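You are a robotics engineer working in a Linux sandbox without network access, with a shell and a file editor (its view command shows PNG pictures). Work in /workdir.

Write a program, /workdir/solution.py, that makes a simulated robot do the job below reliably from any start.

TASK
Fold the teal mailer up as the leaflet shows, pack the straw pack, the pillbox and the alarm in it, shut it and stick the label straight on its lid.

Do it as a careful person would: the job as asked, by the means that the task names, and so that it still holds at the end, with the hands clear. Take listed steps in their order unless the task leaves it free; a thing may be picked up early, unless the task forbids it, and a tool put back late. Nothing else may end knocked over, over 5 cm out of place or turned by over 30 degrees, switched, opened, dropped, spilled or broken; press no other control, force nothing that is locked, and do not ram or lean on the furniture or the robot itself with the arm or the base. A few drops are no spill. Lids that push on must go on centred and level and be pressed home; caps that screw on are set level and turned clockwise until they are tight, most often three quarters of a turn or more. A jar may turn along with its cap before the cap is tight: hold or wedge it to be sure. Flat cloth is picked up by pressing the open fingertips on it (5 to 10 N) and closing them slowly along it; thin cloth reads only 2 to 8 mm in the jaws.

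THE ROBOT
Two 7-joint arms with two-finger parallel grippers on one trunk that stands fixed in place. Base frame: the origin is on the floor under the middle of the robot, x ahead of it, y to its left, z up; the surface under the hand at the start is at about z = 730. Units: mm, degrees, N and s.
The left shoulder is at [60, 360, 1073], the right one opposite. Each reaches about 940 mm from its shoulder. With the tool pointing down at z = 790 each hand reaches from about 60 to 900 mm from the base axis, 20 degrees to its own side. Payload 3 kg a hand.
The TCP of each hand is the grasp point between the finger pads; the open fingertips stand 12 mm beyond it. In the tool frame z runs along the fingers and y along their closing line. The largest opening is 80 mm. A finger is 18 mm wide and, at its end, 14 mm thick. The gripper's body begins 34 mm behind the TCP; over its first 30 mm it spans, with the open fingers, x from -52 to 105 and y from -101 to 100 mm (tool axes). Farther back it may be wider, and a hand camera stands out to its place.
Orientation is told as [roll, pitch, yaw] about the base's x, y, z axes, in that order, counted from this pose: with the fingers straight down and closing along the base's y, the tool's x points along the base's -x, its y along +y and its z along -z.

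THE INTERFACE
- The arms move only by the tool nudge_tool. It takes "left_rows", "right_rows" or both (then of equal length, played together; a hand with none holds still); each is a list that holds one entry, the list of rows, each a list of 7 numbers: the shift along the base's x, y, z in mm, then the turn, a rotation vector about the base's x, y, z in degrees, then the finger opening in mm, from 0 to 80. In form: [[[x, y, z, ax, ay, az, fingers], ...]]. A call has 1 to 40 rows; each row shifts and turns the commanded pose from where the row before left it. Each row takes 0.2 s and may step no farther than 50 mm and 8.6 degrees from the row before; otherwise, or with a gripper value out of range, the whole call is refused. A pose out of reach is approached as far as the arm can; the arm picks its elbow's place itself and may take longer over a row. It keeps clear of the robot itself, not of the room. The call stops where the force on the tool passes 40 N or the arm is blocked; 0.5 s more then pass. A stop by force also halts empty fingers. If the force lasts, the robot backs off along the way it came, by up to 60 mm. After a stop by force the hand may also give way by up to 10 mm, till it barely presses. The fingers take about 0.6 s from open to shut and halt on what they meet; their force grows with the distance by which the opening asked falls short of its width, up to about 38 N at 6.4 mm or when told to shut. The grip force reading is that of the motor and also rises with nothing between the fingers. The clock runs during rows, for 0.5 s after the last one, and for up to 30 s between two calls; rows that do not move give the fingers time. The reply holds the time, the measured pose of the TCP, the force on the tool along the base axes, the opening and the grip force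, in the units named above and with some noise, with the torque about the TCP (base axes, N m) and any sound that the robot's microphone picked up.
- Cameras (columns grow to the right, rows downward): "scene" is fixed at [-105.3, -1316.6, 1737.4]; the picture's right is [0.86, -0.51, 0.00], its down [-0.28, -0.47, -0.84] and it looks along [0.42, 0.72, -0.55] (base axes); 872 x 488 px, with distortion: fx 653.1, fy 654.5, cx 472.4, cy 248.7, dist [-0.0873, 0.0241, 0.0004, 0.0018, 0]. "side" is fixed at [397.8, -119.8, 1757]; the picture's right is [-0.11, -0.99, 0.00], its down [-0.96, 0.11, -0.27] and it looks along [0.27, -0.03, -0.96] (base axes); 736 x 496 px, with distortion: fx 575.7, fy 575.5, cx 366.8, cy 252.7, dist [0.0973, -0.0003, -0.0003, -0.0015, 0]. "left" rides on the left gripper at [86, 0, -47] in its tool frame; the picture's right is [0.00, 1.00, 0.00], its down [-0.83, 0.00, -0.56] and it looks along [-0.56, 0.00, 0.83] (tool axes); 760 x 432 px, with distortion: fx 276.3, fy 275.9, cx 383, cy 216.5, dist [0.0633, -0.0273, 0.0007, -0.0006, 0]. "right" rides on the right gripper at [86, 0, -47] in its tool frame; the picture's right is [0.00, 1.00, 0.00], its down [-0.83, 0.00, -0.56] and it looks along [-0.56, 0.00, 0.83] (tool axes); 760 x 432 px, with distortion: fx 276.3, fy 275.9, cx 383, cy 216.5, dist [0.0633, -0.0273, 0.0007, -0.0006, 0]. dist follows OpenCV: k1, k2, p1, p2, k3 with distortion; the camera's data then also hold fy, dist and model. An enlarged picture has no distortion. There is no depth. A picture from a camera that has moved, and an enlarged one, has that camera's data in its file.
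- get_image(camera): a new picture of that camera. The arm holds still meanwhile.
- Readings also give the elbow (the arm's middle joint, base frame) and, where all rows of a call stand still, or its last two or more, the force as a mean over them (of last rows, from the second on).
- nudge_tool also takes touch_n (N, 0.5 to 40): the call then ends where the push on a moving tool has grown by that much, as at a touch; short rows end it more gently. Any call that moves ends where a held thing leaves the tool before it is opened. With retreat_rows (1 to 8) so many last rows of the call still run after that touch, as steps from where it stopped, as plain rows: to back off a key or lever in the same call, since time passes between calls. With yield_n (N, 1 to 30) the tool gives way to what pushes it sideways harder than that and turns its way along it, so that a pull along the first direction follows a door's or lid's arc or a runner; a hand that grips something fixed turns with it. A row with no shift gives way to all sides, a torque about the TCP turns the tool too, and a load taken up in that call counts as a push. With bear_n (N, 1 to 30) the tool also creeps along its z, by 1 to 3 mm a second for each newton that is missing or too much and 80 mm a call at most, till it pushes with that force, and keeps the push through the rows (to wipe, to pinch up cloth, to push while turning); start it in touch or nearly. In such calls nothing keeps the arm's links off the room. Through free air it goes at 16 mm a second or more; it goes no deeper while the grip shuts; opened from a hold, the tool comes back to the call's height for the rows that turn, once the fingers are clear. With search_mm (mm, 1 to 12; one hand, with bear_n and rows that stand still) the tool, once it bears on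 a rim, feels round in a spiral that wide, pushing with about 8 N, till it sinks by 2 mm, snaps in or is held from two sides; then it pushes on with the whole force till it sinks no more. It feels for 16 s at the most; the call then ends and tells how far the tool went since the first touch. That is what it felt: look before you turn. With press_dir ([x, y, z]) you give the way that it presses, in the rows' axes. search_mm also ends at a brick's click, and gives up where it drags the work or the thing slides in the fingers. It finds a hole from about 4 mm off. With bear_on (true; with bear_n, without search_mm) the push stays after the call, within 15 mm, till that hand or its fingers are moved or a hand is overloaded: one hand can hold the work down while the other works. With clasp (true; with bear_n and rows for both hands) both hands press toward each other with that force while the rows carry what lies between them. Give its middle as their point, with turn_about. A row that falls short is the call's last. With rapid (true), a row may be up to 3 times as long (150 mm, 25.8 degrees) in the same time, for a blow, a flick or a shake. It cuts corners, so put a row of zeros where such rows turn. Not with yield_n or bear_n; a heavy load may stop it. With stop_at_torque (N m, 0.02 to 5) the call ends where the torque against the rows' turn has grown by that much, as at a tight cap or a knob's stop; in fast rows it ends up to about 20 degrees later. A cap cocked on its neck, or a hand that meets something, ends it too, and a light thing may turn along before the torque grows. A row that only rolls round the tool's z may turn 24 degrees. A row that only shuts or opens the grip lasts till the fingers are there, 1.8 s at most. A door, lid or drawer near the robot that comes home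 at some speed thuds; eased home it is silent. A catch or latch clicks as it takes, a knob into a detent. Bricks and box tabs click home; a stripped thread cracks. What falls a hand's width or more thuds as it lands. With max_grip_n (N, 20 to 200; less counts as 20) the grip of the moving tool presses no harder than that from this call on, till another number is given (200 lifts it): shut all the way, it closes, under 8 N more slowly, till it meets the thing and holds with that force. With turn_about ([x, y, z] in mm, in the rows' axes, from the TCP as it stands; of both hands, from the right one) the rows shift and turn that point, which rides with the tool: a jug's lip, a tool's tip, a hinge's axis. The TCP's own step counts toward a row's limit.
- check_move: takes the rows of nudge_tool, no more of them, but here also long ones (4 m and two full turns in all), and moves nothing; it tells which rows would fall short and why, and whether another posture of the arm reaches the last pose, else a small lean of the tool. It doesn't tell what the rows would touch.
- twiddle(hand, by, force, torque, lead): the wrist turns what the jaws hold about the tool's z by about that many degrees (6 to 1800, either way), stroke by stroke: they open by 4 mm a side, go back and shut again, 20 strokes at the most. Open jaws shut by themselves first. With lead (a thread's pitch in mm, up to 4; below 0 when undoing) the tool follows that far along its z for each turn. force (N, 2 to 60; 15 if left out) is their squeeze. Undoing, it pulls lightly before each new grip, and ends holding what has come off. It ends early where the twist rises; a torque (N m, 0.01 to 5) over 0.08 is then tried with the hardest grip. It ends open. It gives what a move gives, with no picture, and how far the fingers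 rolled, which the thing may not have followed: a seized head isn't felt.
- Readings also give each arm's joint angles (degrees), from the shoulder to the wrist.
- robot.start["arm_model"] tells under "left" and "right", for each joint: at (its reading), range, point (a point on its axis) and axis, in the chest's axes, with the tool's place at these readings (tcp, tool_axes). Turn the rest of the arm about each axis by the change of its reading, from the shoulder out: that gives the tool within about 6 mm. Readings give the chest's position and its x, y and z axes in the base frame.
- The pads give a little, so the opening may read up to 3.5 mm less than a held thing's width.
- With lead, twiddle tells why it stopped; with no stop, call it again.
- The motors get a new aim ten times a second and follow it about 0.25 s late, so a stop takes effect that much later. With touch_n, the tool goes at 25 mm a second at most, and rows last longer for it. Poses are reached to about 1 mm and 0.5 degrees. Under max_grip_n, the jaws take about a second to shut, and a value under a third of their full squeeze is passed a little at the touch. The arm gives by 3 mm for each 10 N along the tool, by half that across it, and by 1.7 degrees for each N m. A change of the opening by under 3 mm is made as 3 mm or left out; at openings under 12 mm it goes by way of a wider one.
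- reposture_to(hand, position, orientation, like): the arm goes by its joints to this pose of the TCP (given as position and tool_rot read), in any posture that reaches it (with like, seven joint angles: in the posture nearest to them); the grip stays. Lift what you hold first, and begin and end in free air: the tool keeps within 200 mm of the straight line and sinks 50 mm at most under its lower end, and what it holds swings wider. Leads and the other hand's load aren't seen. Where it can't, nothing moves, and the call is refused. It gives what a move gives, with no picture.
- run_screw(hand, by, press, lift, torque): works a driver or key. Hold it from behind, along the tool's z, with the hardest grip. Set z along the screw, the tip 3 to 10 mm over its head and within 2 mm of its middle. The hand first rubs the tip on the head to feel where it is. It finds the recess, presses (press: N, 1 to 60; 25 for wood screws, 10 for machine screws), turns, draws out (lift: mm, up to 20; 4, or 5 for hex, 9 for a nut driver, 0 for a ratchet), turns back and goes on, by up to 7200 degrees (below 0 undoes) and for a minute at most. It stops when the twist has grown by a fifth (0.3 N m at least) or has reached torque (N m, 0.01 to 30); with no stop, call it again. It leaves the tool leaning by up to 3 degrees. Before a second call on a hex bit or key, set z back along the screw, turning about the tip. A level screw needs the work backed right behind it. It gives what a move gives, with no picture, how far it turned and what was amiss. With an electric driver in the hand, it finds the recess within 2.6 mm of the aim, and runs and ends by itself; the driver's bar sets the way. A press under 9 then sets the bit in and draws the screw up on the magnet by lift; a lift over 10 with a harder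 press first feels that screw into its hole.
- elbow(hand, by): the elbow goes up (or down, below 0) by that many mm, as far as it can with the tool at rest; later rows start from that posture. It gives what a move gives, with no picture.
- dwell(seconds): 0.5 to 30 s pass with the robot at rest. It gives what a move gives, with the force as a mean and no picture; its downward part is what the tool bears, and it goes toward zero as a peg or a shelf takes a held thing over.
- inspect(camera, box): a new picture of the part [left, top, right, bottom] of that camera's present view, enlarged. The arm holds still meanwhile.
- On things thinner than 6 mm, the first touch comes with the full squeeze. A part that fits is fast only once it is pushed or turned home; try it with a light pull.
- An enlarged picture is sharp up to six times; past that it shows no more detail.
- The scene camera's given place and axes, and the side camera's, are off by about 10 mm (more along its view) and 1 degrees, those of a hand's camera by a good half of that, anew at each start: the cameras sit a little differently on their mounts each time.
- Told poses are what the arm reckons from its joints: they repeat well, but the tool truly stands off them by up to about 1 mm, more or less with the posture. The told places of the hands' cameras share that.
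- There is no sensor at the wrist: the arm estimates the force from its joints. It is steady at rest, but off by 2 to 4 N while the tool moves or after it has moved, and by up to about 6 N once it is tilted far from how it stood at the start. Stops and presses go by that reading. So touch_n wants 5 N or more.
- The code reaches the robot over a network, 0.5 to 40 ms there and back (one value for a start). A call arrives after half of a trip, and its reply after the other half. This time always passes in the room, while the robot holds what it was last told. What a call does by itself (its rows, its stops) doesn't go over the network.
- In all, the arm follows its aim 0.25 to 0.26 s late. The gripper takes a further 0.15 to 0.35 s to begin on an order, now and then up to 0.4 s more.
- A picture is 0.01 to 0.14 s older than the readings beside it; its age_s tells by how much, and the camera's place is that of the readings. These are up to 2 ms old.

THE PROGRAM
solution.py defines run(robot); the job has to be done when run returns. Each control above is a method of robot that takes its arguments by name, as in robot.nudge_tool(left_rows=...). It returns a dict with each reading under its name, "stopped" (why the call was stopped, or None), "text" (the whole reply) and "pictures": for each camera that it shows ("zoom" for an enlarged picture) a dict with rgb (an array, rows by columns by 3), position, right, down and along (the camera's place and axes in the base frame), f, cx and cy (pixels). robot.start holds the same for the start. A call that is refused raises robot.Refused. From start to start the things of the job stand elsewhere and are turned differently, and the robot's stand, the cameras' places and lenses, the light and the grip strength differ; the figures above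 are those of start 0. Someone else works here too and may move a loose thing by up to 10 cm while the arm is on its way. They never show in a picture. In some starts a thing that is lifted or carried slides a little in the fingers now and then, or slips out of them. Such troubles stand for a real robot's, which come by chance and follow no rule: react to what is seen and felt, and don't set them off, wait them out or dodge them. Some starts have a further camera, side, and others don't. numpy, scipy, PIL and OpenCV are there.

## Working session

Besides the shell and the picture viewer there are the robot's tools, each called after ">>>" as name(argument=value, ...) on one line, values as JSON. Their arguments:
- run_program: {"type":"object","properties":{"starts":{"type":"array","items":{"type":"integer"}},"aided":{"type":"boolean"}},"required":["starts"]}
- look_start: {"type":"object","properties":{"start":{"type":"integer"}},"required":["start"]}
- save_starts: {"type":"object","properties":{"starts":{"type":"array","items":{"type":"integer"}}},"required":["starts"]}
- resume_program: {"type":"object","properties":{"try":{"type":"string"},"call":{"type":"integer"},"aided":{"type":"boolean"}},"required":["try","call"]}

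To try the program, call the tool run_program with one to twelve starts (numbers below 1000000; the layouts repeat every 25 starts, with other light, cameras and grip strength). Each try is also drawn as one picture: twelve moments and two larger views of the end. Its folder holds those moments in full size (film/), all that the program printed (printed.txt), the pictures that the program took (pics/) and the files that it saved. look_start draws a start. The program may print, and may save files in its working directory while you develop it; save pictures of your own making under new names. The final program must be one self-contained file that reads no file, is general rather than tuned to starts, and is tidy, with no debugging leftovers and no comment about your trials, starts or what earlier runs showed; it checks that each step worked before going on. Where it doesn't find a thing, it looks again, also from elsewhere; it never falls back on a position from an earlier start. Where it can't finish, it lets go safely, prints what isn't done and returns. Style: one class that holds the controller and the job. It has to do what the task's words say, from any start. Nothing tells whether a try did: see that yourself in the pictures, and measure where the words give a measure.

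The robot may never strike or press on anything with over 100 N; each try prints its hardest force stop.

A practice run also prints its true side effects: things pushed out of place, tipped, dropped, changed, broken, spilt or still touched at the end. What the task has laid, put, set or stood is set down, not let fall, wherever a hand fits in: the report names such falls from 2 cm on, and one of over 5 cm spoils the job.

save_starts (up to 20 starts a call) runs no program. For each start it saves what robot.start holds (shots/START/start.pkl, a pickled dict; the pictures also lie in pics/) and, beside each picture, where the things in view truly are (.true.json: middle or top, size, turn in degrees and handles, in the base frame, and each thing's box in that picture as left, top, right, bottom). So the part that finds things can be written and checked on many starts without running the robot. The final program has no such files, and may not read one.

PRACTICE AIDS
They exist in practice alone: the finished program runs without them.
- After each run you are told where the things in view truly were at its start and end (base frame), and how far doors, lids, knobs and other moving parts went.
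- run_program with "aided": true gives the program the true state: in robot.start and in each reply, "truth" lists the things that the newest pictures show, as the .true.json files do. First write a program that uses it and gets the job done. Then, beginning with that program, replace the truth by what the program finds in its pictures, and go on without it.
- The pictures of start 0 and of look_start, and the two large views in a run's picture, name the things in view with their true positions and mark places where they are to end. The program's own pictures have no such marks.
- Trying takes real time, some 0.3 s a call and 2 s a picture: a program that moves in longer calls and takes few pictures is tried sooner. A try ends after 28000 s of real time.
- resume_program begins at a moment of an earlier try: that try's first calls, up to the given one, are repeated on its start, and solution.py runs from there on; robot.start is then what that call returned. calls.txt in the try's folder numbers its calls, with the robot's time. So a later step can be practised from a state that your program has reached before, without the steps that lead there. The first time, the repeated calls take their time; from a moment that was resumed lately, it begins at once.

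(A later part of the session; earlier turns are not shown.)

```bash
cd /workdir; cat src/e_move.py
```

```text
class MailerJob:
    """The controller of both arms, and the job that it does."""

    def __init__(self, robot):
        self.robot = robot
        self.reading = robot.start
        self.arms = {hand: arm_model(robot.start, hand) for hand in HANDS}
        self.aim = {hand: self.measured(hand) for hand in HANDS}
        self.holder = None              # the hand that holds the mailer in place
        self.carrier = None             # the hand that carries an item or the label
        self.pinching = {}              # the hands that have card in their fingers, and where they took it
        self.clicked = self.interrupted = False
        self.felt = {}                  # the height that each hand reads when it touches the table
        self.mounts = {hand: np.zeros(6) for hand in HANDS}
        self.gains = {}
        self.views = []                 # the newest views of the mailer
        self.place = None               # the mailer's x, y and yaw
        self.fold = {name: 0.0 for name in PANELS if name != 'floor'}
        self.bent = set()               # the creases that are no longer known to be flat
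        self.edge = self.left_edge = self.leaflet = None
        self.things = {}                # the places of the label and of the items still to be packed
        self.fixtures = None            # points on the leaflet and the feeder
        self.wall_place = self.tray_place = self.lid_place = None
        self.stack = CARD               # the height of what is packed

    # ------------------------------------------------------------------------ moving

    def measured(self, hand):
        axes = Rotation.from_euler('xyz', self.reading[f'{hand}_tool_rot'], degrees=True).as_matrix()
        jaws = float(np.clip(self.reading[f'{hand}_gripper_width'], 0, 80))
        return np.array(self.reading[f'{hand}_position'], float), axes @ TOOL_DOWN, jaws

    def joints(self, hand):
        return np.array(self.reading[f'{hand}_joint angles'], float)

    def settle(self, *hands):
        """Counts the next moves from where the hands are measured to be."""
        for hand in hands:
            self.aim[hand] = gripping(self.measured(hand), self.aim[hand][2])

    def play(self, steps, **options):
        """Sends one call; gives the reason if it was stopped or fell short."""
        rows = {hand: [] for hand in steps[0]}
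        for step in steps:
            for hand, (tcp, axes, jaws) in step.items():
                start, start_axes, _ = self.aim[hand]
                rows[hand].append([float(value) for value in (*tcp - start, *turn_between(start_axes, axes), jaws)])
            self.aim.update(step)
        self.reading = self.robot.nudge_tool(**{f'{hand}_rows': [rows[hand]] for hand in rows}, **options)
        self.clicked |= 'click' in self.reading['text']
        reason = self.reading['stopped'] or next((key for key in self.reading if 'out of reach' in key), None)
        if reason:
            self.settle(*rows)
        return reason

    def move(self, paths, speed=40, spin=8, **options):
        """Takes one or both hands along their paths; raises if something is in the way."""
        steps, resumed = divided(self.aim, paths, speed, spin), 0
        while steps:
            sent, steps = steps[:40], steps[40:]
            reason = self.play(sent, **options)
            if not reason:
                continue
            offsets = [max(np.linalg.norm(tcp - self.aim[hand][0])
                           + 2 * np.linalg.norm(turn_between(axes, self.aim[hand][1]))
                           for hand, (tcp, axes, _) in step.items()) for step in sent]
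            reached = int(np.argmin(offsets))
            if 'out of reach' in reason and offsets[-1] < 12:
                continue
            if resumed == 3 or not any(words in reason for words in ('near the other arm', 'left the tool')):
                raise RuntimeError(reason)
            resumed += 1
            steps = sent[min(reached + 1, len(sent) - 1):] + steps
            steps = divided(self.aim, {hand: [step[hand] for step in steps] for hand in paths}, speed + 1, 8.5)

    def feel(self, hand, poses, speed=4, spin=8, **options):
        """A short move that may well end early, at a touch; tells whether it did."""
        return bool(self.play(divided(self.aim, {hand: poses}, speed, spin), **options))

    def work(self, side, poses, speed=30, spin=8, **options):
        """Takes the hand of one side through poses in the mailer's frame."""
        self.move({SIDES[side]: posed(self.place, poses, side)}, speed, spin, **options)

    def strokes(self, side, path, *names):
        for name in names:
            self.work(side, *path[name])

    def shift(self, hand, height, speed=25):
        self.move({hand: [lifted(self.aim[hand], height)]}, speed)

    def set_jaws(self, hand, jaws):
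        self.move({hand: [gripping(self.aim[hand], jaws)] * 4})

    def wait(self, seconds):
        self.reading = self.robot.dwell(seconds=seconds)

    def bear(self, hand, force, rows=6, keep=False):
        """Presses straight down with a force, and keeps that up afterward if asked to."""
        for _ in range(3):
            stopped = self.play([{hand: self.aim[hand]}] * rows, bear_n=force, bear_on=keep,
                                press_dir=[0.0, 0.0, -1.0])
            self.settle(hand)
            if not stopped:
                return

    def press(self, side, touch, force, keep=False):
        """Comes down to the pose in which the hand touches something, and presses on that."""
        self.work(side, [lifted(touch, 14)], 25)
        self.settle(SIDES[side])
        self.work(side, [lifted(touch, 4)], 4)
        self.feel(SIDES[side], posed(self.place, [lifted(touch, -2.2)], side), 1.3)
        self.bear(SIDES[side], force, keep=keep)

    def touch_table(self, *hands):
        """Sets fingertips lightly on the table, and counts their heights from it as it is felt."""
        for _ in range(2):
            if not self.play(divided(self.aim, {hand: [tip_at(self.aim[hand], -2.6)] for hand in hands}, 1, 8)):
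                break
        for hand in hands:
            felt = self.measured(hand)[0][2] - TABLE - TIP
            if felt > 1.7:
                raise RuntimeError('the fingertips came down on something')
            self.felt[hand] = felt if felt > -1.3 else 0.3          # nothing is felt beyond the table's edge
            self.aim[hand] = lifted(self.aim[hand], -self.felt[hand])

    def trim_heights(self):
        """Makes up for most of what the hands are measured to stand over or under their aims."""
        for hand in HANDS:
            error = self.measured(hand)[0][2] - self.felt[hand] - self.aim[hand][0][2]
            self.aim[hand] = lifted(self.aim[hand], 0.6 * error)

    def posture_costs(self, hand, postures, path):
        """Follows a path from each of some postures: what that costs, and the arm's balls on the way."""
        arm = self.arms[hand]
        passed = follow(arm, postures, path)
        balls = arm_balls(arm, passed)
        points = np.vstack([self.fixtures[::3], mailer_points(self.place, self.fold, ('lid', 'tuck flap'))])
        apart = cdist(balls[:, :, :8].reshape(-1, 3), points).min(1).reshape(*passed.shape[:2], 8)
        clear = (np.minimum(apart, balls[:, :, :8, 2] - TABLE) - BALL_RADII[:8]).min((0, 2))
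        elbows = (balls[:, :, 0] - arm['points'][0]) * [1, -arm['sign'], 1]
        costs = (8 * shortfall(joint_room(arm, passed).min(0), 12) + 4 * shortfall(clear, 30)
                 + 3 * shortfall(passed[..., 5].min(0), 8) + 0.1 * np.abs(passed[..., 4]).max(0)
                 + 0.5 * shortfall(elbows[..., 1].min(0), -130) + 0.1 * shortfall(elbows[..., 2].min(0), 150)
                 + 0.05 * np.abs(passed[-1, :, 2]))
        return costs, balls

    def reposture(self, hand, goal, posture):
        turned = Rotation.from_matrix(goal[1] @ TOOL_DOWN).as_euler('xyz', degrees=True)
        self.reading = self.robot.reposture_to(hand=hand, position=goal[0].tolist(),
                                               orientation=turned.tolist(), like=posture.tolist())
        self.settle(hand)

    def arrange(self, paths):
        """Swings the elbows to where both arms can follow their paths, clear of each other."""
        if not self.carrier:
            self.move({hand: [(np.maximum(tcp, [ELBOW_ROOM, -np.inf, 0]), axes, jaws)]
                       for hand, (tcp, axes, jaws) in self.aim.items()})
        steps = divided(self.aim, paths, 60, 20)
        swings = [elbow_swings(self.arms[hand], self.joints(hand)) for hand in HANDS]
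        costs, balls = [], []
        for hand, (chain, now) in zip(HANDS, swings):
            cost, passed = self.posture_costs(hand, chain, [step[hand] for step in steps])
            costs.append(cost + 4 * (np.arange(len(chain)) != now))
            balls.append(passed)
        gaps = np.min([arm_gap(left[:, None], right) for left, right in zip(*balls)], 0)
        total = crowding(gaps) + costs[0][:, None] + costs[1]
        for hand, (chain, now), best in zip(HANDS, swings, np.unravel_index(total.argmin(), total.shape)):
            goal = self.aim[hand]
            for number in np.linspace(now, best, (abs(best - now) + 5) // 6 + 1)[1:]:
                self.reposture(hand, goal, chain[round(number)])

    def jump(self, hand, path):
        """Goes by the joints to a path's first pose, in the posture that suits the path best."""
        arm, other = self.arms[hand], HANDS[hand == 'left']
        postures = postures_for(arm, *path[0][:2], self.joints(hand), 200)
        if not len(postures):
            raise RuntimeError(f'the {hand} arm has no posture for that')
        costs, balls = self.posture_costs(hand, postures, path)
        costs += crowding(arm_gap(balls, arm_balls(self.arms[other], self.joints(other))).min(0))
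        costs += 0.1 * np.abs(postures - self.joints(hand))[:, :5].sum(1)
        self.reposture(hand, path[0], postures[costs.argmin()])

    def over(self, start):
        """The pose straight above one, in which the hand is clear of all of the mailer."""
        return overhead(start, max(60, mailer_points(self.place, self.fold)[:, 2].max() - TABLE + 32))

    def way_out(self, hand, start):
        """The poses by which a hand rises clear of the mailer, drawing off toward its own side."""
        return [lifted(start, 45), moved(self.over(lifted(start, 45)), (0, -50 * self.arms[hand]['sign'], 0))]

    def begin(self, side, path, grasps):
        """From rest: brings the other hand over its grasp on the mailer, both arms well arranged."""
        worker, self.holder = SIDES[side], SIDES[-side]
        rest, poses = self.rests(rest=ASIDE)[worker], posed(self.place, poses_of(path), side)
        poses = [self.over(poses[0]), *poses, self.over(poses[-1]), rest]
        grasps = posed(self.place, grasps, -side)
        way_in = self.way_out(self.holder, lifted(grasps[0], 15))[::-1]
        self.arrange({worker: [rest] * (len(grasps) + 2) + poses + [rest] * 2,
                      self.holder: way_in + grasps + grasps[-1:] * len(poses) + way_in[::-1]})
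        self.move({worker: [rest] * 2, self.holder: way_in}, 35)

    def begin_holding(self, side, path, hold):
        """Holds the mailer down with the other hand, and brings this one to the start of its path."""
        touch, force = HOLDS[hold]
        self.begin(side, path, [touch])
        self.press(-side, touch, force, keep=True)
        self.approach(side, path)

    def begin_clamping(self, side, path, *grasps):
        """The same with the front wall in the other hand, which may go on to further poses later."""
        self.begin(side, path, [gripping(grasps[0], 44), *grasps])
        self.work(-side, [gripping(grasps[0], 44)], 15)
        self.pinch(self.holder)
        self.approach(side, path)

    def approach(self, side, path):
        poses, speed, spin = path['approach']
        self.move({SIDES[side]: [self.over(*posed(self.place, poses[:1], side))]}, 35)
        self.work(side, poses, speed, spin)

    def travel(self, hand, goal, speed=30):
        """Goes to a pose, no higher over the table than the mailer and the fixtures require."""
        around = np.vstack([self.fixtures, mailer_points(self.place, self.fold)])
        for height in (45, 90, 135, 190, TRAVEL + 20):
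            path = [overhead(self.aim[hand], height), overhead(goal, height)]
            passed = [step[hand] for step in divided({hand: path[0]}, {hand: path}, 20, 8)]
            ends = box_gap(LOADED_BOXES, [self.aim[hand], goal], around)
            if box_gap(LOADED_BOXES, passed, around) > min(18, ends - 2):
                break
        self.move({hand: path + [goal]}, speed)

    def prepare(self, hand, goal):
        """Gets an arm ready to travel to a pose: by its elbow, or by all joints if the wrist is far round."""
        path = [overhead(goal), goal]
        if max(abs(heading(hand, axes)) for _, axes, _ in (self.aim[hand], goal)) > 125:
            self.move({hand: [overhead(self.aim[hand])]}, 25)
            self.jump(hand, path)
        elif not self.carrier:
            self.arrange({other: path if other == hand else [self.aim[other]] * 2 for other in HANDS})

    def rests(self, aside=0, place=None, rest=REST):
        """Where the hands wait and look from: either side of the mailer, or moved aside from there."""
        x, y, _ = self.place if place is None else place
        station = (np.clip(x, 440, 650) + aside, y, -90)
        return {hand: posed(station, [lifted(rest, abs(aside))], side)[0] for side, hand in SIDES.items()}

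    def pinch(self, hand):
        self.set_jaws(hand, 0)
        self.pinching[hand] = self.aim[hand]

    def unpinch(self, hand):
        """Lets go of the card; the hand that holds the mailer sets that down first."""
        if hand in self.pinching:
            taken = self.pinching.pop(hand)
            if hand == self.holder:
                self.feel(hand, [taken], 6, 3)
            self.set_jaws(hand, min(80, self.measured(hand)[2] + 33))
            self.move({hand: [withdrawn(self.aim[hand], 45)]}, 15)

    def rise(self):
        """Takes both hands up clear of the mailer, the one that holds that last."""
        for hand in sorted(HANDS, key=lambda hand: hand == self.holder):
            self.unpinch(hand)
            if hand == self.holder:
                self.move({hand: self.way_out(hand, self.aim[hand])}, 30)
            elif self.over(self.aim[hand])[0][2] > self.aim[hand][0][2] + 20:
                self.move({hand: [self.over(self.aim[hand])]}, 30)
            if self.holder not in (None, hand):
                self.move({hand: [self.rests(rest=ASIDE)[hand]]})
        self.holder = None

    def rest(self, aside=0):
        """Brings the hands to where they wait; draws them apart if they are in each other's way."""
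        for _ in range(4):
            with suppress(RuntimeError):
                self.rise()
                self.move({hand: [gripping(rest, 0 if hand == self.carrier else 80)]
                           for hand, rest in self.rests(aside).items()})
                self.settle(*HANDS)
                return
            for hand in sorted(HANDS, key=lambda hand: hand == self.holder):
                self.feel(hand, [moved(self.aim[hand], (0, -45 * self.arms[hand]['sign'], 40))], 12)
        raise RuntimeError('the hands cannot be drawn back')
```

```bash
cd /workdir; cat src/f_see.py src/g_plan.py
```

```text
    # ------------------------------------------------------------------------ seeing

    def picture(self, hand):
        """A new view from a hand's camera, its colours balanced on the table's."""
        shot = self.robot.get_image(camera=hand)['pictures'][hand]
        rgb = shot['rgb'].astype(np.float32)
        if hand not in self.gains:
            card = (rgb[..., 1] - rgb[..., 0] > 0.2 * (rgb[..., 1] + rgb[..., 0] + 10)).astype(np.uint8)
            card = cv2.morphologyEx(card, cv2.MORPH_OPEN, np.ones((21, 21)))
            around = cv2.dilate(card, np.ones((35, 35))) > cv2.dilate(card, np.ones((13, 13)))
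            if around.sum() > 2000:
                colour = np.median(rgb[around], 0)
                self.gains[hand] = (COLOURS['table'] / colour).astype(np.float32)
        rgb *= self.gains.get(hand, 1)
        green = rgb[..., 1] - rgb[..., 0]
        teal = cv2.GaussianBlur(green - 0.14 * (rgb[..., 1] + rgb[..., 0]), (0, 0), 0.8) > 1.5
        view = {'hand': hand, 'rgb': rgb, 'green': green, 'teal': teal.astype(np.uint8),
                'colours': name_colours(rgb), 'free': np.ones(teal.shape, np.uint8),
                'told eye': np.array(shot['position']),
                'told axes': np.array([shot['right'], shot['down'], shot['along']]),
                'focal': np.array([shot['f'], shot.get('fy', shot['f'])]),
                'centre': np.array([shot['cx'], shot['cy']]), 'dist': shot.get('dist', np.zeros(5))}
        view = aim_view(view, self.mounts[hand])
        hide(view, self.robot_solids(hand) + ([] if self.leaflet is None else [placed(self.leaflet, LEAFLET)]))
        return view

    def robot_solids(self, viewer):
        """The parts of the robot that may show in the picture from a hand."""
        solids = []
        for hand in HANDS:
            tcp, axes, jaws = self.measured(hand)
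            parts = [finger_corners(jaws, 1), finger_corners(jaws, -1)]
            if hand != viewer:
                parts += [np.where(CUBE > 0, high, low) for low, high in HAND_BOXES[1:]]
                corners = np.vstack([np.eye(3), -np.eye(3), 0.58 * CUBE])
                balls = arm_balls(self.arms[hand], self.joints(hand))
                solids += [ball + 1.2 * radius * corners for ball, radius in zip(balls, BALL_RADII)]
            solids += [tcp + part @ axes.T for part in parts]
        return solids

    def search_mailer(self, views, places, hinges):
        """Roughly fits the place, from several guesses, and some hinges to the teal in the views."""
        votes = [cv2.resize((2.0 * view['teal'] - 1).astype(np.float32) * view['free'], None,
                            fx=0.5, fy=0.5, interpolation=cv2.INTER_AREA) for view in views]
        expected = np.array([self.fold[name] for name in hinges])

        def score(values):
            frames = panel_frames(values[:3], {**self.fold, **dict(zip(hinges, values[3:]))})
            teal = sum(overlap(vote, [project(view, face) for face in mailer_faces(view, frames)], 0.5)
                       for view, vote in zip(views, votes))
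            return teal - 0.5 * np.abs(values[3:] - expected).sum()

        found = [climb(lambda place: score(np.r_[place, expected]), place, (16, 16, 8), 1)
                 for place in places]
        values = np.r_[max(found, key=lambda pair: pair[1])[0], expected]
        for _ in range(2):
            for move in np.eye(len(values))[3:]:
                values = max((values + move * (angle - values @ move)
                              for angle in (values @ move, *range(-100, 171, 15))), key=score)
            values, _ = climb(score, values, [4, 4, 2] + [8] * len(hinges), 1)
        self.place = values[:3]
        self.fold.update(zip(hinges, values[3:]))

    def fit_mailer(self, views, calibrate=False):
        """Fits the model's outline to the views; gives the share of it that they bear out."""
        hinges = sorted(self.bent)
        prior = np.r_[self.place, [self.fold[name] for name in hinges]]
        spread = np.r_[20, 20, 10, np.full(len(hinges), 4.0)]
        values = prior.copy()
        if calibrate:
            values = np.r_[values, self.mounts['left'], self.mounts['right']]
            prior, spread = np.r_[prior, np.zeros(12)], np.r_[spread, np.tile([0.7, 0.7, 0.7, 5, 5, 11], 2)]

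        def state(values):
            mounts = dict(zip(HANDS, values[-12:].reshape(2, 6))) if calibrate else self.mounts
            frames = panel_frames(values[:3], {**self.fold, **dict(zip(hinges, values[3:]))})
            return mounts, frames, [aim_view(view, mounts[view['hand']]) for view in views]

        def misses(values):
            _, frames, aimed = state(values)
            return np.concatenate([np.zeros(0)] + [
                np.sum((project(view, points @ frames[name][1].T + frames[name][0]) - seen) * normals, 1)
                for view, (found, _) in zip(aimed, edges) for name, points, normals, seen in found])

        for reach in (16, 12, 8, 8, 5, 3, 3, 3) if calibrate else (8, 5, 3, 3, 3):
            _, frames, aimed = state(values)
            edges = [mailer_edges(view, frames, reach) for view in aimed]
            values, miss, doubt = refine(misses, values, prior, spread, reach * 0.6)
        self.mounts = state(values)[0]
        self.place = np.r_[values[:2], wrap(values[2])]
        self.fold.update(zip(hinges, values[3:]))
        self.doubt = doubt[:3]
        self.rms = np.median(np.abs(miss))
        return (np.abs(miss) < 1.5).sum() / max(80, sum(expected for _, expected in edges))

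    def plan_view(self, views, z, maps):
        """The maps of the views, laid on a level plane over PLAN and averaged; NaN where unseen."""
        total, weight = 0, 0
        for view, image in zip(views, maps):
            pixels = project(view, np.dstack([PLAN, np.full(PLAN.shape[:2], z)]))
            free = sample(view['free'].astype(np.float32), pixels) > 0.99
            total, weight = total + sample(image.astype(np.float32), pixels) * free, weight + free
        return np.where(weight > 0, total / np.maximum(weight, 1), np.nan)

    def find_blank(self, views):
        """Finds the flat blank anywhere on the table."""
        teal = (self.plan_view(views, TABLE, [view['teal'] for view in views]) > 0.5).astype(np.uint8)
        depth = cv2.distanceTransform(cv2.morphologyEx(teal, cv2.MORPH_CLOSE, np.ones((3, 3))), cv2.DIST_L2, 5)
        middle = PLAN[np.unravel_index(depth.argmax(), depth.shape)]
        self.search_mailer(views, [(*placed((*middle, yaw), (0, -20)), yaw) for yaw in range(0, 360, 30)], [])

    def find_edges(self, views):
        """The x of the table's near edge and the y of its left one, or None: the floor is greyer."""
        def first_rise(strip):
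            rises = np.nan_to_num(strip[4:] - strip[:-4]).clip(-0.15, 0.15).mean(1)
            rises = np.convolve(rises, [0.3, 0.4, 0.3], 'same')
            return (rises.argmax() + 2) * PLAN_STEP if rises.max() > 0.033 else None

        warmth = self.plan_view(views, TABLE, [np.log((view['rgb'][..., 0] + 5) / (view['rgb'][..., 2] + 5))
                                               for view in views])
        xs, ys = PLAN[:, 0, 0], PLAN[0, :, 1]
        front = first_rise(warmth[xs < 560][:, np.abs(ys) < 400])
        if front is None:
            return None, None
        left = first_rise(warmth[np.abs(xs - xs[0] - front - 190) < 170][:, ys > 300].T[::-1])
        return xs[0] + front, left and ys[-1] - left

    def find_leaflet(self, views):
        """The leaflet stands at the back: white and teal, with bare table before it and beside it."""
        votes = [colour_votes(view, 'white teal green', 'grey black') for view in views]
        bare = [colour_votes(view, 'table', 'teal') for view in views]
        before = at_height(rectangle(440, 24) - (0, 14), 0)

        def score(place):
            if not 400 < place[0] - self.edge < 580:
                return -np.inf
            return (covered(views, votes, placed(place, LEAFLET * [1, 0.3, 0.3]))
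                    + covered(views, bare, placed(place, before)))

        return max((climb(score, (self.edge + 490, y, -90), (32, 32, 8), 3) for y in (-200, 0, 200)),
                   key=lambda found: found[1])[0]

    def find_thing(self, name, views, about=None):
        """The place of an item or of the label, anywhere or about a place; None if it doesn't show."""
        size, colours, marks, surround = THINGS[name]
        own, marked, around, table = (
            np.nan_to_num(self.plan_view(views, TABLE + size[3], [coloured(view, names) for view in views]))
            for names in (colours, marks, surround, 'table teal'))
        on_table = (cv2.blur(table, (75, 75)) > 0.15) & (PLAN[..., 0] > self.edge)
        if about is not None:
            on_table &= np.linalg.norm(PLAN - about[:2], axis=-1) < 130
        best, place = 0.25, None
        for yaw in range(0, 180, 15):
            inner = plan_patch(*size[:2], yaw)
            ring = plan_patch(size[0] + 44, size[1] + 44, yaw) - plan_patch(size[0] + 14, size[1] + 14, yaw)
            score = cv2.filter2D(own, -1, inner / inner.sum()) * cv2.filter2D(around, -1, ring / ring.sum())
            score *= on_table & (cv2.filter2D(marked, -1, inner / inner.sum()) > 0.06)
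            if score.max() > best:
                best, place = score.max(), (*PLAN[np.unravel_index(score.argmax(), score.shape)], yaw)
        if place is None:
            return None
        place, _ = fit_solid(views, colours, lambda place: placed(place, block_corners(size)), place, (8, 8, 8))
        if name != 'label':
            return place
        dark, turned = max((filled(views, f'{surround} white', placed(feeder_of(place - [0, 0, turned]), block_corners(FEEDER))), turned)
                           for turned in (0, 180))
        return place - [0, 0, turned] if dark > 0.7 else None

    def find_held(self, name, views, hand, corners):
        """How far a thing in the jaws has slid along the tool's x and z and turned about its y."""
        tcp, axes, _ = self.measured(hand)

        def corners_at(slide):
            return tcp + (corners @ turn([0, slide[2], 0]).T + [slide[0], 0, slide[1]]) @ axes.T

        slide, share = fit_solid(views, THINGS[name][1], corners_at, (0, 0, 0), (6, 3, 4))
        return slide if share > 0.5 else None

    def find_ear(self, ear):
        """The angle of an ear, by its brown top edge in the newest view from its side."""
        view = next(view for view in self.views if ear.startswith(view['hand']))
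        brown = cv2.GaussianBlur(np.clip(view['rgb'][..., 0] / (view['rgb'][..., 1] + 5), 0, 0.9), (0, 0), 0.7)
        panel = PANELS[ear]
        top = panel['normals'][:, 1] * np.sign(panel['rim'][:, 1]) > 0.5
        points, beyond = at_height(panel['rim'][top], HALF), at_height(panel['normals'][top], 0)

        def score(angle):
            shift, axes = panel_frames(self.place, {**self.fold, ear: angle})[ear]
            pixels, normals = unit_normals(view, points @ axes.T + shift, np.cross(UP, beyond) @ axes.T, beyond @ axes.T)
            across = sample(brown, pixels[:, None] + np.arange(-6, 7)[:, None] * normals[:, None])
            ridges = across[:, 4:-4] - np.maximum(across[:, :-8], across[:, 8:])
            return np.maximum(ridges, 0).mean(0).max()

        angle = max(range(20, 141, 4), key=score)
        self.bent.discard(ear)
        self.fold[ear] = angle if score(angle) > 0.06 else 0.0
        return self.fold[ear]

    def overview(self, x):
        """Four views from high over the table."""
        self.move({hand: [overhead(self.aim[hand], 400)] for hand in HANDS})
        views = []
        for lean in (22, -3):
            self.move({hand: [pose((x, -200 * side, TABLE + 400), tool(180, lean, 0), 0)]
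                       for side, hand in SIDES.items()})
            views += [self.picture(hand) for hand in HANDS]
        return views

    def survey(self):
        """Finds the table's edges, the leaflet, the blank and the things; calibrates on the blank."""
        for x in (430, 500, 380):
            views = self.overview(x)
            self.edge, _ = self.find_edges(views)
            if self.edge is None:
                continue
            self.leaflet = self.find_leaflet(views)
            for view in views:
                hide(view, [placed(self.leaflet, LEAFLET)])
            self.find_blank(views)
            middle = placed(self.place, (0, 78))
            for over in (pose((130, 0, TRAVEL), tool(0), 0), pose((160, -30, TRAVEL), tool(45, 10, -135), 0)):
                self.move({hand: posed((min(middle[0], 680), middle[1], -90), [over], side)
                           for side, hand in SIDES.items()})
                views += [self.picture(hand) for hand in HANDS]
            if self.fit_mailer(views, calibrate=True) < 0.5:
                self.mounts = {hand: np.zeros(6) for hand in HANDS}
                continue
            views = [aim_view(view, self.mounts[view['hand']]) for view in views]
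            self.edge, self.left_edge = self.find_edges(views[:4])
            self.things = {name: self.find_thing(name, views) for name in THINGS}
            if self.edge is not None and all(place is not None for place in self.things.values()):
                self.left_edge = self.left_edge or max(self.item_points(name)[:, 1].max() for name in ITEMS) + 30
                self.leaflet = self.find_leaflet(views)
                self.fixtures = np.vstack([leaflet_points(self.leaflet),
                                           block_points(feeder_of(self.things['label']), FEEDER)])
                return
        raise RuntimeError('not everything was found')

    def locate(self, name):
        """Looks all over the table for a thing that is no longer where it was."""
        self.rise()
        for x in (430, 520):
            place = self.find_thing(name, self.overview(x))
            if place is not None and self.off_mailer(place):
                self.things[name] = place
                self.rest()
                return
        raise RuntimeError(f'the {name} is not in sight')

    def look(self, expected=()):
        """From rest: finds the mailer, the angles of some creases whatever they are, and moved items."""
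        self.fold.update(expected)
        self.bent.update(expected)
        place, fold = self.place, dict(self.fold)
        for aside in (0, 70, -40):
            self.rest(aside)
            views = [self.picture(hand) for hand in HANDS]
            guesses = [place] + [place + (*70 * np.array(cos_sin(way)), 0) for way in range(0, 360, 60) if aside]
            self.search_mailer(views, guesses, list(expected))
            if self.fit_mailer(views) > 0.45:
                break
            self.place, self.fold = place, dict(fold)
        else:
            raise RuntimeError('the mailer does not look as it should')
        for name in self.loose_items():
            if filled(views, 'table', placed(self.things[name], block_corners(THINGS[name][0]))) > 0.6:
                seen = self.find_thing(name, views, self.things[name])
                if seen is not None and self.off_mailer(seen):
                    self.things[name] = seen
        self.views = views

    def loose_items(self):
        return [name for name in ITEMS if name in self.things]

    def off_mailer(self, place):
        """Whether a place lies outside the walls, as far as these stand."""
        return (self.fold['back wall'] < 45
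                or distance_outside(placed(self.place, rectangle(190, 110)), [place[:2]])[0] > 0)

    # ------------------------------------------------------------------------ planning

    def item_points(self, name):
        return block_points(self.things[name], THINGS[name][0])

    def in_way(self, sweep):
        return [name for name in self.loose_items() if sweep_gap(sweep, self.item_points(name)) < 12]

    def sweep_cost(self, sweep):
        """High for coming near the leaflet or the feeder; low for items, which can be moved."""
        return 3 * max(0, 40 - sweep_gap(sweep, self.fixtures)) + 6 * len(self.in_way(sweep))

    def reach_cost(self, place, stage):
        return 3 * max(0, *(overreach(self.arms[hand], posed(place, stage[side], side)) + 10
                            for side, hand in SIDES.items()))

    def lid_sweep(self, place):
        return working(place, LID_STAGE) + sliding(TRAY_BOXES[1:], place, place)

    def tray_sweep(self, place):
        return working(place, TRAY_STAGE) + sliding(TRAY_BOXES, place, place)

    def wall_sweep(self, place):
        return (working(place, WALL_STAGE) + sliding(BLANK_BOXES, place, place)
                + sliding(TRAY_BOXES, place, self.tray_place))

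    def whole_sweep(self, route):
        return (sliding(BLANK_BOXES, *route) + self.wall_sweep(self.wall_place)
                + self.tray_sweep(self.tray_place) + self.lid_sweep(self.lid_place))

    def overhang(self, place):
        """How far the front wall juts out over the table's edge where it is hooked."""
        return self.edge - placed(place, (-49, -111))[0]

    def choose_places(self):
        """Where to raise the front and back walls, where to finish the tray, and where the rest."""
        def lid_cost(place):
            return (self.reach_cost(place, LID_STAGE) + self.sweep_cost(self.lid_sweep(place))
                    + 0.08 * abs(place[0] - 530) + 0.06 * abs(place[1]))

        def tray_cost(place):
            return (self.reach_cost(place, TRAY_STAGE) + self.sweep_cost(self.tray_sweep(place))
                    + 0.3 * shortfall(place[0], 540) + 0.06 * abs(place[1]) + 8 * any(place != self.lid_place))

        def wall_cost(place):
            return (self.reach_cost(place, WALL_STAGE) + self.sweep_cost(self.wall_sweep(place))
                    + 0.4 * (place[2] + 90) + 0.3 * abs(self.overhang(place) - 40)
                    + 0.03 * abs(place[1] - self.place[1]) + 0.03 * abs(place[1]))

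        places = [np.array([max(460, self.edge + 75) + x, y, -90])
                  for x in range(0, 101, 20) for y in range(-140, 161, 20)]
        self.lid_place = min(places, key=lid_cost)
        self.tray_place = min(places, key=tray_cost)
        places = [np.array([self.edge + x, y, yaw]) for x in range(40, 111, 10)
                  for y in range(-180, 161, 20) for yaw in range(-90, -49, 10)]
        self.wall_place = min((place for place in places if 30 <= self.overhang(place) <= 75
                               and blank_supported(place, self.edge)), key=wall_cost)

    def blank_route(self):
        """The places by which the blank gets to the table's edge: straight, or turning on the way."""
        def cost(route):
            legs = [offset_to(*leg) for leg in zip(route, route[1:])]
            passed = [place for leg in zip(route, route[1:]) for place in between(*leg)][3:]
            return (self.sweep_cost(sliding(BLANK_BOXES, *route)) + 8 * len(legs)
                    + sum(0.03 * np.hypot(x, y) for x, y, _ in legs)
                    + 20 * sum(not blank_supported(place, self.edge) for place in passed))

        start, goal = self.place, self.wall_place
        swing = offset_to(start, goal)[2]
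        routes = [[start, goal]] + [[start, np.array([self.edge + x, y, start[2] + part * swing]), goal]
                                    for x in range(70, 231, 40) for y in range(-160, 161, 40) for part in (0, 0.5, 1)]
        routes.sort(key=cost)
        return next((route for route in routes[:60] if all(map(self.can_push, route, route[1:]))), routes[0])

    def can_push(self, start, goal):
        way = between(start, goal)
        while len(way) > 1:
            count, _ = self.cage_plan(way)
            if count < min(4, len(way)):
                return False
            way = way[count - 1:]
        return True

    def cage_plan(self, way):
        """How many places of a way the hands can take the blank through; their corners and cameras."""
        def reach(hand, corner, camera):
            count, worst = 0, 0
            for place in way:
                step = posed(place, [caging(corner, camera, out=5)])
                turned, gap = abs(heading(hand, step[0][1])), box_gap(HAND_BOXES, step, self.fixtures)
                if (turned > 110 or gap < 10 or overreach(self.arms[hand], step) > 8
                        or (step[0][0][1] - place[1]) * self.arms[hand]['sign'] > -42):
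                    break
                count, worst = count + 1, max(worst, turned + 4 * shortfall(gap, 30))
            return count, -worst, camera

        plans = []
        for corner in np.array([(1, 1), (1, -1), (-1, 1), (-1, -1)]):
            corners = dict(zip(HANDS, (corner, -corner)))
            best = {hand: max(reach(hand, corners[hand], camera) for camera in (0, 90, 180, 270)) for hand in HANDS}
            long_lever = corner.prod() * (way[-1][2] - way[0][2]) < 0
            plans.append((min(best[hand][0] for hand in HANDS), long_lever,
                          {hand: (corners[hand], best[hand][2]) for hand in HANDS}))
        count, _, cage = max(plans, key=lambda plan: plan[:2])
        return count, cage

    def grip_cost(self, name, place, grip, around):
        """How badly the left hand gets at an item that lies at a place."""
        goal = posed(place, [grip])[0]
        poses = [goal, lifted(goal, 40), lifted(goal, 120)]
        turned = abs(heading('left', goal[1]))
        return (6 * max(0, overreach(self.arms['left'], poses) + 2) + 0.05 * turned + max(0, turned - 125)
                + 4 * max(0, 6 - box_gap(HAND_BOXES, poses, around)))

    def surroundings(self, name):
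        return np.vstack([self.fixtures, mailer_points(self.place, self.fold)]
                         + [self.item_points(other) for other in self.loose_items() if other != name])

    def best_grip(self, name):
        around, place = self.surroundings(name), self.things[name]

        def cost(way):
            swing = turn_between(self.aim['left'][1], posed(place, [way[0]])[0][1])
            return way[2] + self.grip_cost(name, place, way[0], around) + 0.03 * np.linalg.norm(swing)

        return min(grips_for(name), key=cost)

    def parking_place(self, name, grip, sweep):
        """A place for an item that is out of the way, and where it can be gripped for packing."""
        size, around = THINGS[name][0], self.surroundings(name)

        def cost(place):
            points = block_points(place, size)
            crowd = box_gap(np.array([block_corners(size)[[0, 6]]]), [(*frame(place), 0)], around)
            return (3 * max(0, 35 - sweep_gap(sweep, points)) + 2 * max(0, 45 - crowd)
                    + 3 * max(0, self.edge + 30 - points[:, 0].min(), points[:, 1].max() + 30 - self.left_edge)
                    + self.grip_cost(name, place, grip, around) + 0.2 * max(0, place[0] - 700)
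                    + 0.02 * np.hypot(*offset_to(self.things[name], place)[:2]))

        places = [np.array([x, y, yaw]) for x in np.arange(self.edge + 50, 800, 30)
                  for y in np.arange(self.left_edge - 50, 100, -25) for yaw in (0, 90, 180, 270)]
        return min((place for place in places if abs(heading('left', frame(place)[1] @ grip[1])) < 100), key=cost)
```

```bash
cd /workdir; cat src/h_job.py
```

```text
    # ------------------------------------------------------------------------ the items

    def holds(self, width):
        return abs(self.reading['left_gripper_width'] + 1.5 - width) < 6

    def reach_for(self, name):
        """Brings the left hand close over an item, following it if it has been moved; gives the grip."""
        height = 120
        for _ in range(8):
            grip = self.best_grip(name)
            goal = posed(self.things[name], [grip[0]])[0]
            if height == 120:
                self.prepare('left', goal)
            self.travel('left', lifted(goal, height))
            seen = self.find_thing(name, [self.picture('left')], self.things[name])
            if seen is None or not self.off_mailer(seen):
                self.locate(name)
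                height = 120
                continue
            steady = near(self.things[name], seen, 6, 5, 180)
            self.things[name] = self.things[name] + offset_to(self.things[name], seen, 180)
            if steady and height == 40:
                return grip
            height = 40
        raise RuntimeError(f'the {name} could not be made out')

    def pick_up(self, name):
        for _ in range(4):
            grip, width, awkward = self.reach_for(name)
            goal = posed(self.things[name], [grip])[0]
            self.move({'left': [lifted(goal, 40), lifted(goal, 22)]}, 15)
            if not self.feel('left', [goal], touch_n=8):
                self.set_jaws('left', 0)
                self.feel('left', [lifted(self.aim['left'], 12)])
                if self.holds(width):
                    self.carrier = 'left'
                    return grip, width, awkward
                self.feel('left', [gripping(goal, 0)], touch_n=8)
                self.set_jaws('left', 80)
            self.shift('left', 60)
        raise RuntimeError(f'the {name} could not be gripped')

    def check_hold(self, width):
        if not self.holds(width):
            self.carrier = None
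            raise RuntimeError('the item slipped out of the fingers')

    def release_at(self, goal, width):
        self.check_hold(width)
        self.feel('left', [gripping(goal, 0)], touch_n=7)
        self.set_jaws('left', min(80, width + 8))
        self.carrier = None

    def set_down(self, name, place, grip, width):
        """Sets an item down at a place, or where it lay before if something is in the way there."""
        for spot in (place, self.things[name]):
            goal = posed(spot, [grip])[0]
            self.prepare('left', goal)
            self.travel('left', lifted(goal, 32, 0), 25)
            self.check_hold(width)
            if not self.feel('left', [lifted(goal, 7, 0)], touch_n=7):
                break
        self.release_at(goal, width)
        self.things[name] = spot
        self.shift('left', 60, 15)

    def park(self, name, sweep):
        grip, width, _ = self.pick_up(name)
        self.set_down(name, self.parking_place(name, grip, sweep), grip, width)

    def clear_way(self, sweep):
        """Moves the items that lie in a sweep out of it."""
        for name in sorted(self.in_way(sweep), key=lambda name: -self.things[name][1]):
            self.attempt(partial(self.park, name, sweep), {}, lambda: not self.interrupted)

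    def pack(self, name):
        """Lays an item on what is in the mailer already."""
        grip, width, awkward = self.pick_up(name)
        if awkward > 10:
            self.set_down(name, self.parking_place(name, grip, self.lid_sweep(self.place)), grip, width)
            grip, width, _ = self.pick_up(name)
        length, breadth, _, height = THINGS[name][0]
        corners = (block_corners((length, breadth, 0, height)) - grip[0]) @ grip[1]
        shift = -corners[:, 0].mean()
        try:
            self.travel('left', posed(self.place, packing_path(shift, width, self.stack)['bring'][0], -1)[0], 25)
            self.check_hold(width)
            slide = self.find_held(name, [self.picture(hand) for hand in HANDS], 'left', corners)
            path = packing_path(shift - (0 if slide is None else slide[0]), width, self.stack)
            self.strokes(-1, path, 'approach')
        except RuntimeError:
            if self.carrier and self.holds(width):
                self.set_down(name, self.things[name], grip, width)
            self.carrier = None
            raise
        self.release_at(posed(self.place, path['lower'][0], -1)[0], width)
        self.strokes(-1, path, 'leave')

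    def packed(self, name):
        """Whether an item shows on top of what was in the mailer; if so, it counts as packed."""
        (length, breadth, _, height), colours = THINGS[name][:2]
        corners = block_corners((min(length, 70), breadth - 8, self.stack + height))
        place, share = fit_solid(self.views, colours.replace('teal', 'white').replace(' black', ''),
                                 lambda place: placed(place, corners), self.place, (12, 12, 8))
        if share < (0.55 if self.interrupted else 0.3) or self.off_mailer(place):
            return False
        self.stack += height
        del self.things[name]
        return True

    # ------------------------------------------------------------------------ moving the mailer

    def push_blank(self, goal):
        """Moves the flat blank toward a place between shut fingertips in two opposite corners."""
        way = between(self.place, goal)
        count, cage = self.cage_plan(way)
        if count < 2:
            raise RuntimeError('the hands cannot get at the blank')

        def tips(places, z, out=0):
            return {hand: [posed(place, [caging(*cage[hand], z, out)])[0] for place in places] for hand in HANDS}

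        way = way[:count]
        self.arrange(tips(way, 0))
        self.move(tips(way[:1], 80, 10))
        self.move(tips(way[:1], 16, 10), 25)
        self.move(tips(way[:1], 3, 10), 3)
        self.touch_table(*HANDS)
        self.move(tips(way[:1], 1.7, 10), 2)
        self.trim_heights()
        self.move(tips(way[:1], 1.3), 2, touch_n=15)
        for first in range(1, count, 5):
            self.trim_heights()
            self.move(tips(way[first:first + 5], 1.3), 5, 1.5, touch_n=15)
            self.place = way[first:first + 5][-1]
        self.move(tips(way[-1:], 2.5, 5), 3)

    def bring_blank(self):
        """Gets the flat blank to where its front wall overhangs the table."""
        for _ in range(8):
            route = self.blank_route()
            self.clear_way(self.whole_sweep(route))
            if near(self.place, self.wall_place, 12, 4) and self.overhang(self.place) > 22:
                return
            self.attempt(partial(self.push_blank, route[1]), {}, lambda: True)
        raise RuntimeError('the blank does not get to the edge of the table')

    def slide(self, goal):
        """Takes the mailer to a place by its front wall."""
        way = between(self.place, goal)
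        grip = clamp(0, 40, 0, 3)
        grips = {side: [posed(place, [grip], side)[0] for place in way] for side in SIDES}
        side = min(SIDES, key=lambda side: overreach(self.arms[SIDES[side]], grips[side] + [lifted(grips[side][0], 80)]))
        hand, other, start = SIDES[side], SIDES[-side], gripping(grips[side][0], 44)
        aside = self.rests(place=(goal[0], side * max(side * place[1] + 40 for place in way), -90))[other]
        self.arrange({hand: [self.over(start)] + grips[side], other: [aside] * (len(way) + 1)})
        self.move({hand: [self.over(start), lifted(start, 50)], other: [aside] * 2}, 30)
        self.move({hand: [start]}, 15)
        self.pinch(hand)
        self.move({hand: grips[side]}, 13, 3.1)
        self.place = way[-1]

    def keep_in_place(self):
        """Gets the mailer to where the present stage is done, and the items out of the way."""
        goal, sweep = self.lid_place, self.lid_sweep(self.lid_place)
        if min(self.fold[f'{side} outer wall'] for side in HANDS) < 90:
            goal = self.tray_place
            sweep += self.tray_sweep(goal) + sliding(TRAY_BOXES, self.place, goal)
        self.clear_way(sweep + sliding(TRAY_BOXES[1:], self.place, goal))
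        if not near(self.place, goal, 22, 7):
            self.attempt(partial(self.slide, goal), {}, lambda: near(self.place, goal, 15, 5))
        if self.fold['back wall'] < 76:
            self.attempt(self.right_back_wall, {'back wall': 84, 'lid': -5}, lambda: self.fold['back wall'] > 76)

    # ------------------------------------------------------------------------ folding

    def attempt(self, action, expected, done, tries=4):
        """Repeats an action till a look, in which some creases may have changed, shows it done."""
        for _ in range(tries):
            try:
                action()
                self.interrupted = False
            except RuntimeError as trouble:
                print(f'Interrupted: {trouble}')
                self.interrupted = True
            self.look(expected)
            if done():
                return
        raise RuntimeError(f'no success in {tries} tries')

    def box_attempt(self, action, expected, done):
        def in_place():
            self.keep_in_place()
            action()

        self.attempt(in_place, expected, done)

    def follow_path(self, side, path, hold_bend=SET_TIME):
        """The strokes of a path that come after its approach."""
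        for name in list(path)[1:]:
            self.strokes(side, path, name)
            if name == 'bend':
                self.wait(hold_bend)

    def crease(self, side, path, hold, hold_bend=SET_TIME):
        self.begin_holding(side, path, hold)
        self.follow_path(side, path, hold_bend)

    def make_room(self):
        self.choose_places()
        self.look()
        sweep = self.whole_sweep(self.blank_route())
        self.clear_way(sweep)
        for name in ITEMS:
            if self.best_grip(name)[2] > 10:
                self.attempt(partial(self.park, name, sweep), {}, lambda: not self.interrupted)

    def raise_front_wall(self):
        def action():
            if self.fold['front wall'] < 10:
                self.bring_blank()
            self.crease(-1, front_wall_path(), 'beside the floor')

        self.attempt(action, {'front wall': 85}, lambda: self.fold['front wall'] > 72)

    def raise_back_wall(self):
        def action():
            raising = back_raising(self.fold['back wall'], self.fold['back wall'] + self.fold['lid'])
            path, lowering = back_wall_path(raising), tilting(BACK_CLAMP, raising[:, 0], BACK_PIVOT)
            self.begin_clamping(-1, path, BACK_CLAMP, lowering[0], BACK_CLAMP)
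            self.work(1, lowering[::-1], 10)
            self.strokes(-1, path, 'enter')
            self.pinch('left')
            poses, speed, spin = path['rise']
            self.move({'left': posed(self.place, poses, -1), 'right': posed(self.place, lowering)}, speed, spin)
            for stroke in ('bend', 'right'):
                self.strokes(-1, path, stroke)
                self.wait(SET_TIME)
            self.strokes(-1, path, 'ease')
            self.unpinch('left')
            self.strokes(-1, path, 'leave')

        self.attempt(action, {'back wall': 84, 'lid': -12},
                     lambda: self.fold['back wall'] > 72 and self.fold['lid'] > -35)

    def bend_pinched(self, side, path, hold, seconds):
        self.begin_holding(side, path, hold)
        self.pinch(SIDES[side])
        self.strokes(side, path, 'bend')
        self.wait(seconds)
        self.strokes(side, path, 'ease')
        self.unpinch(SIDES[side])
        self.strokes(side, path, 'leave')

    def right_back_wall(self):
        side = 1 if self.fold['right outer wall'] > 10 else -1
        wall = self.fold['back wall']
        self.bend_pinched(side, righting_path(wall, wall + self.fold['lid']), 'outer wall', 2)

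    def fold_ear(self, side, end):
        def action():
            if end == 'back':
                self.begin_holding(side, path, 'outer wall')
            else:
                self.begin_clamping(side, path, EAR_CLAMP)
            self.follow_path(side, path)

        ear, path = f'{SIDES[side]} {end} ear', back_ear_path() if end == 'back' else front_ear_path()
        self.box_attempt(action, {ear: 90}, lambda: self.find_ear(ear) > 68)

    def roll(self, side):
        """Rolls a side over the ears, and pushes it down till its tab clicks into the floor."""
        hand, grasp, raised = SIDES[side], clamp(forward=-1), self.fold[f'{SIDES[side]} outer wall']
        path = roll_path(raised if raised > 25 else 0)
        if 'wedge' in path:
            rolled = self.fold[f'{SIDES[-side]} outer wall'] > 45
            raising = tilting(grasp, np.linspace(0, 8.5 if rolled else 6, 4), -94 if rolled else -215)
            self.begin_clamping(side, path, clamp(forward=6), raising[-1], grasp)
            self.work(-side, raising, 6, 3)
            self.strokes(side, path, 'wedge')
            self.work(-side, raising[::-1] + [lifted(grasp, -2.5)], 4, 3)
            self.pinching[self.holder] = self.aim[self.holder]
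            self.strokes(side, path, 'lift')
        else:
            self.begin_clamping(side, path, grasp)
        self.strokes(side, path, 'over')
        self.unpinch(self.holder)
        self.work(-side, [REST], 25)
        self.holder, self.clicked = None, False
        self.pinching[hand] = self.aim[hand]
        self.strokes(side, path, 'down')
        for _ in range(4):
            self.feel(hand, posed(self.place, path['pinch'][0], side))
            if self.measured(hand)[2] > 24:
                raise RuntimeError('the inner wall does not come down')
            self.bear(hand, 29, 14)
            self.set_jaws(hand, 20 if self.clicked else 22)
            self.bear(hand, 29, 8)
            if self.clicked:
                break
        self.set_jaws(hand, 30)
        del self.pinching[hand]
        self.strokes(side, path, 'leave')

    def roll_side(self, side):
        name = SIDES[side]
        rolled = {f'{name} {part}': 90.0 for part in ('outer wall', 'wall top', 'inner wall')}
        self.clicked = False
        self.box_attempt(partial(self.roll, side), rolled,
                         lambda: self.clicked and self.fold[f'{name} outer wall'] > 78)
        rolled.update({f'{name} front ear': 90.0, f'{name} back ear': 90.0})
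        self.fold.update(rolled)
        self.bent -= set(rolled)

    def fold_flap(self):
        def action():
            self.bend_pinched(-1, flap_path(self.fold['lid'], self.fold['tuck flap']), 'top of the front wall', SET_TIME)

        self.box_attempt(action, {'lid': -58, 'tuck flap': FLAP_REST},
                         lambda: self.fold['lid'] < -40 and self.fold['tuck flap'] > 50)

    def fold_wing(self, side):
        def action():
            self.begin_clamping(side, path, clamp(right=0))
            self.follow_path(side, path)

        path, wing = wing_path(), f'{SIDES[side]} lid wing'
        self.box_attempt(action, {wing: 92, 'lid': self.fold['lid']}, lambda: self.fold[wing] > 75)

    def pack_item(self, name):
        self.box_attempt(partial(self.pack, name), {}, partial(self.packed, name))

    def raise_lid(self):
        self.box_attempt(partial(self.crease, -1, lid_raising_path(), 'top of the side wall', 3),
                         {'lid': 0}, lambda: self.fold['lid'] > -25)

    def press_lid(self, x, y, force, seconds=0):
        """Presses on the shut lid with the left fingertips."""
        touch = pose((-x, y, LID_TOP), tool(0), 0)
        self.travel('left', posed(self.place, [lifted(touch, 25)], -1)[0])
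        self.press(-1, touch, force)
        if seconds:
            self.wait(seconds)
        self.work(-1, [lifted(touch, 10)], 3)

    def shut(self):
        if self.fold['lid'] < 70:
            path = closing_path()
            self.begin_holding(-1, path, 'top of the side wall')
            self.work(-1, *path['curl'], touch_n=15)
            with suppress(RuntimeError):
                self.work(-1, *path['home'], touch_n=15)
            self.bear('left', 12, 10)
            self.wait(3)
            self.shift('left', 10, 3)
            self.rest()
        self.press_lid(-30, -40, 14, SET_TIME)

    def is_shut(self):
        return self.fold['lid'] > 85 and self.fold['tuck flap'] > 80

    def shut_lid(self):
        self.attempt(self.shut, SHUT, self.is_shut)

    # ------------------------------------------------------------------------ the label

    def peel_label(self):
        """Takes the label by its tab, and carries it over the lid; gives how it lies in the jaws."""
        path, laying = peeling_path(), posed(self.place, poses_of(laying_path()))
        for _ in range(4):
            self.travel('right', posed(self.things['label'], [pose((0, -40, 190), tool(0), 0)])[0])
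            seen = self.find_thing('label', [self.picture('right')])
            if seen is None:
                self.locate('label')
                continue
            steady = near(self.things['label'], seen, 10, 6)
            self.things['label'] = seen
            if not steady:
                continue
            self.jump('right', posed(seen, poses_of(path)) + laying)
            for poses, speed, spin in path.values():
                self.move({'right': posed(seen, poses)}, speed, spin)
            self.carrier = 'right'
            watch = posed(self.place, [LABEL_WATCH, LABEL_PIN])
            watch.insert(0, lifted(watch[0], 80))
            self.arrange({'right': laying, 'left': watch + watch[-1:] * (len(laying) - 3)})
            self.move({'right': laying[:2], 'left': watch[:2]}, 20)
            slide = self.find_held('label', [self.picture('left')], 'right', LABEL_HELD)
            if slide is not None:
                return slide
            self.carrier = None
            self.rest()
        raise RuntimeError('the label could not be peeled off')

    def lay_label(self):
        x, z, skew = self.peel_label()
        path = {name: ([(tcp - axes @ turn([0, -skew, 0]) @ [x, 0, z], axes @ turn([0, -skew, 0]), jaws)
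                        for tcp, axes, jaws in poses], speed, spin)
                for name, (poses, speed, spin) in laying_path().items()}
        self.work(1, path['approach'][0][-1:], 10)
        self.strokes(1, path, 'lay')
        pin, watch = posed(self.place, [LABEL_PIN, LABEL_WATCH])
        self.move({'left': [lifted(pin, 14)]}, 25)
        self.move({'left': [lifted(pin, -1)]}, 2)
        self.bear('left', 10, keep=True)
        self.carrier = None
        self.strokes(1, path, 'release', 'leave', 'away')
        self.shift('left', 10, 3)
        self.move({'left': [watch]}, 25)

    def label_place(self):
        """The label's offset from where it belongs on the lid, or None if it does not show there."""
        goal = np.r_[placed(self.place, (LABEL_X, 0)), self.place[2]]
        corners = block_corners((*THINGS['label'][0][:2], LID_TOP + 1))
        place, share = fit_solid(self.views, 'white', lambda place: placed(place, corners), goal, (8, 8, 6))
        return offset_to(goal, place) if share > 0.5 else None

    def stick_label(self):
        self.attempt(self.lay_label, SHUT, lambda: self.label_place() is not None, 2)

    def smooth_label(self):
        def action():
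            for y in (28, 8, -12, -30):
                self.press_lid(LABEL_X, y, 9)
            self.press_lid(-30, -40, 14, 3)

        self.attempt(action, SHUT, lambda: not self.interrupted and self.is_shut())
        offset = self.label_place()
        if offset is None or not near((0, 0, 0), offset, 15, 6):
            raise RuntimeError('the label does not lie straight on the lid')

    # ------------------------------------------------------------------------ the job

    def steps(self):
        return [('find the things', self.survey),
                ('make room', self.make_room),
                ('raise the front wall', self.raise_front_wall),
                ('raise the back wall', self.raise_back_wall),
                *[(f'fold in the {name} {end} ear', partial(self.fold_ear, side, end))
                  for side, name in SIDES.items() for end in ('back', 'front')],
                *[(f'roll the {name} side over', partial(self.roll_side, side)) for side, name in SIDES.items()],
                ('fold the tuck flap', self.fold_flap),
                *[(f'fold the {name} wing', partial(self.fold_wing, side)) for side, name in SIDES.items()],
                *[(f'pack the {name}', partial(self.pack_item, name)) for name in ITEMS],
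                ('raise the lid', self.raise_lid),
                ('shut the lid', self.shut_lid),
                ('stick the label on', self.stick_label),
                ('smooth the label down', self.smooth_label)]

    def run(self):
        steps = self.steps()
        for number, (_, step) in enumerate(steps):
            try:
                step()
            except (RuntimeError, self.robot.Refused) as trouble:
                print(f'Gave up ({trouble}). Not done: {"; ".join(what for what, _ in steps[number:])}.')
                self.let_go()
                return
        print('The mailer is folded, packed, shut and labelled.')

    def let_go(self):
        """Leaves the hands open, empty and clear of everything, as far as they can still move."""
        self.settle(*HANDS)
        self.carrier = None
        try:
            if self.place is not None:
                self.rest()
        except (RuntimeError, self.robot.Refused) as trouble:
            print(f'The hands could not be taken clear: {trouble}')


def run(robot):
    MailerJob(robot).run()
```

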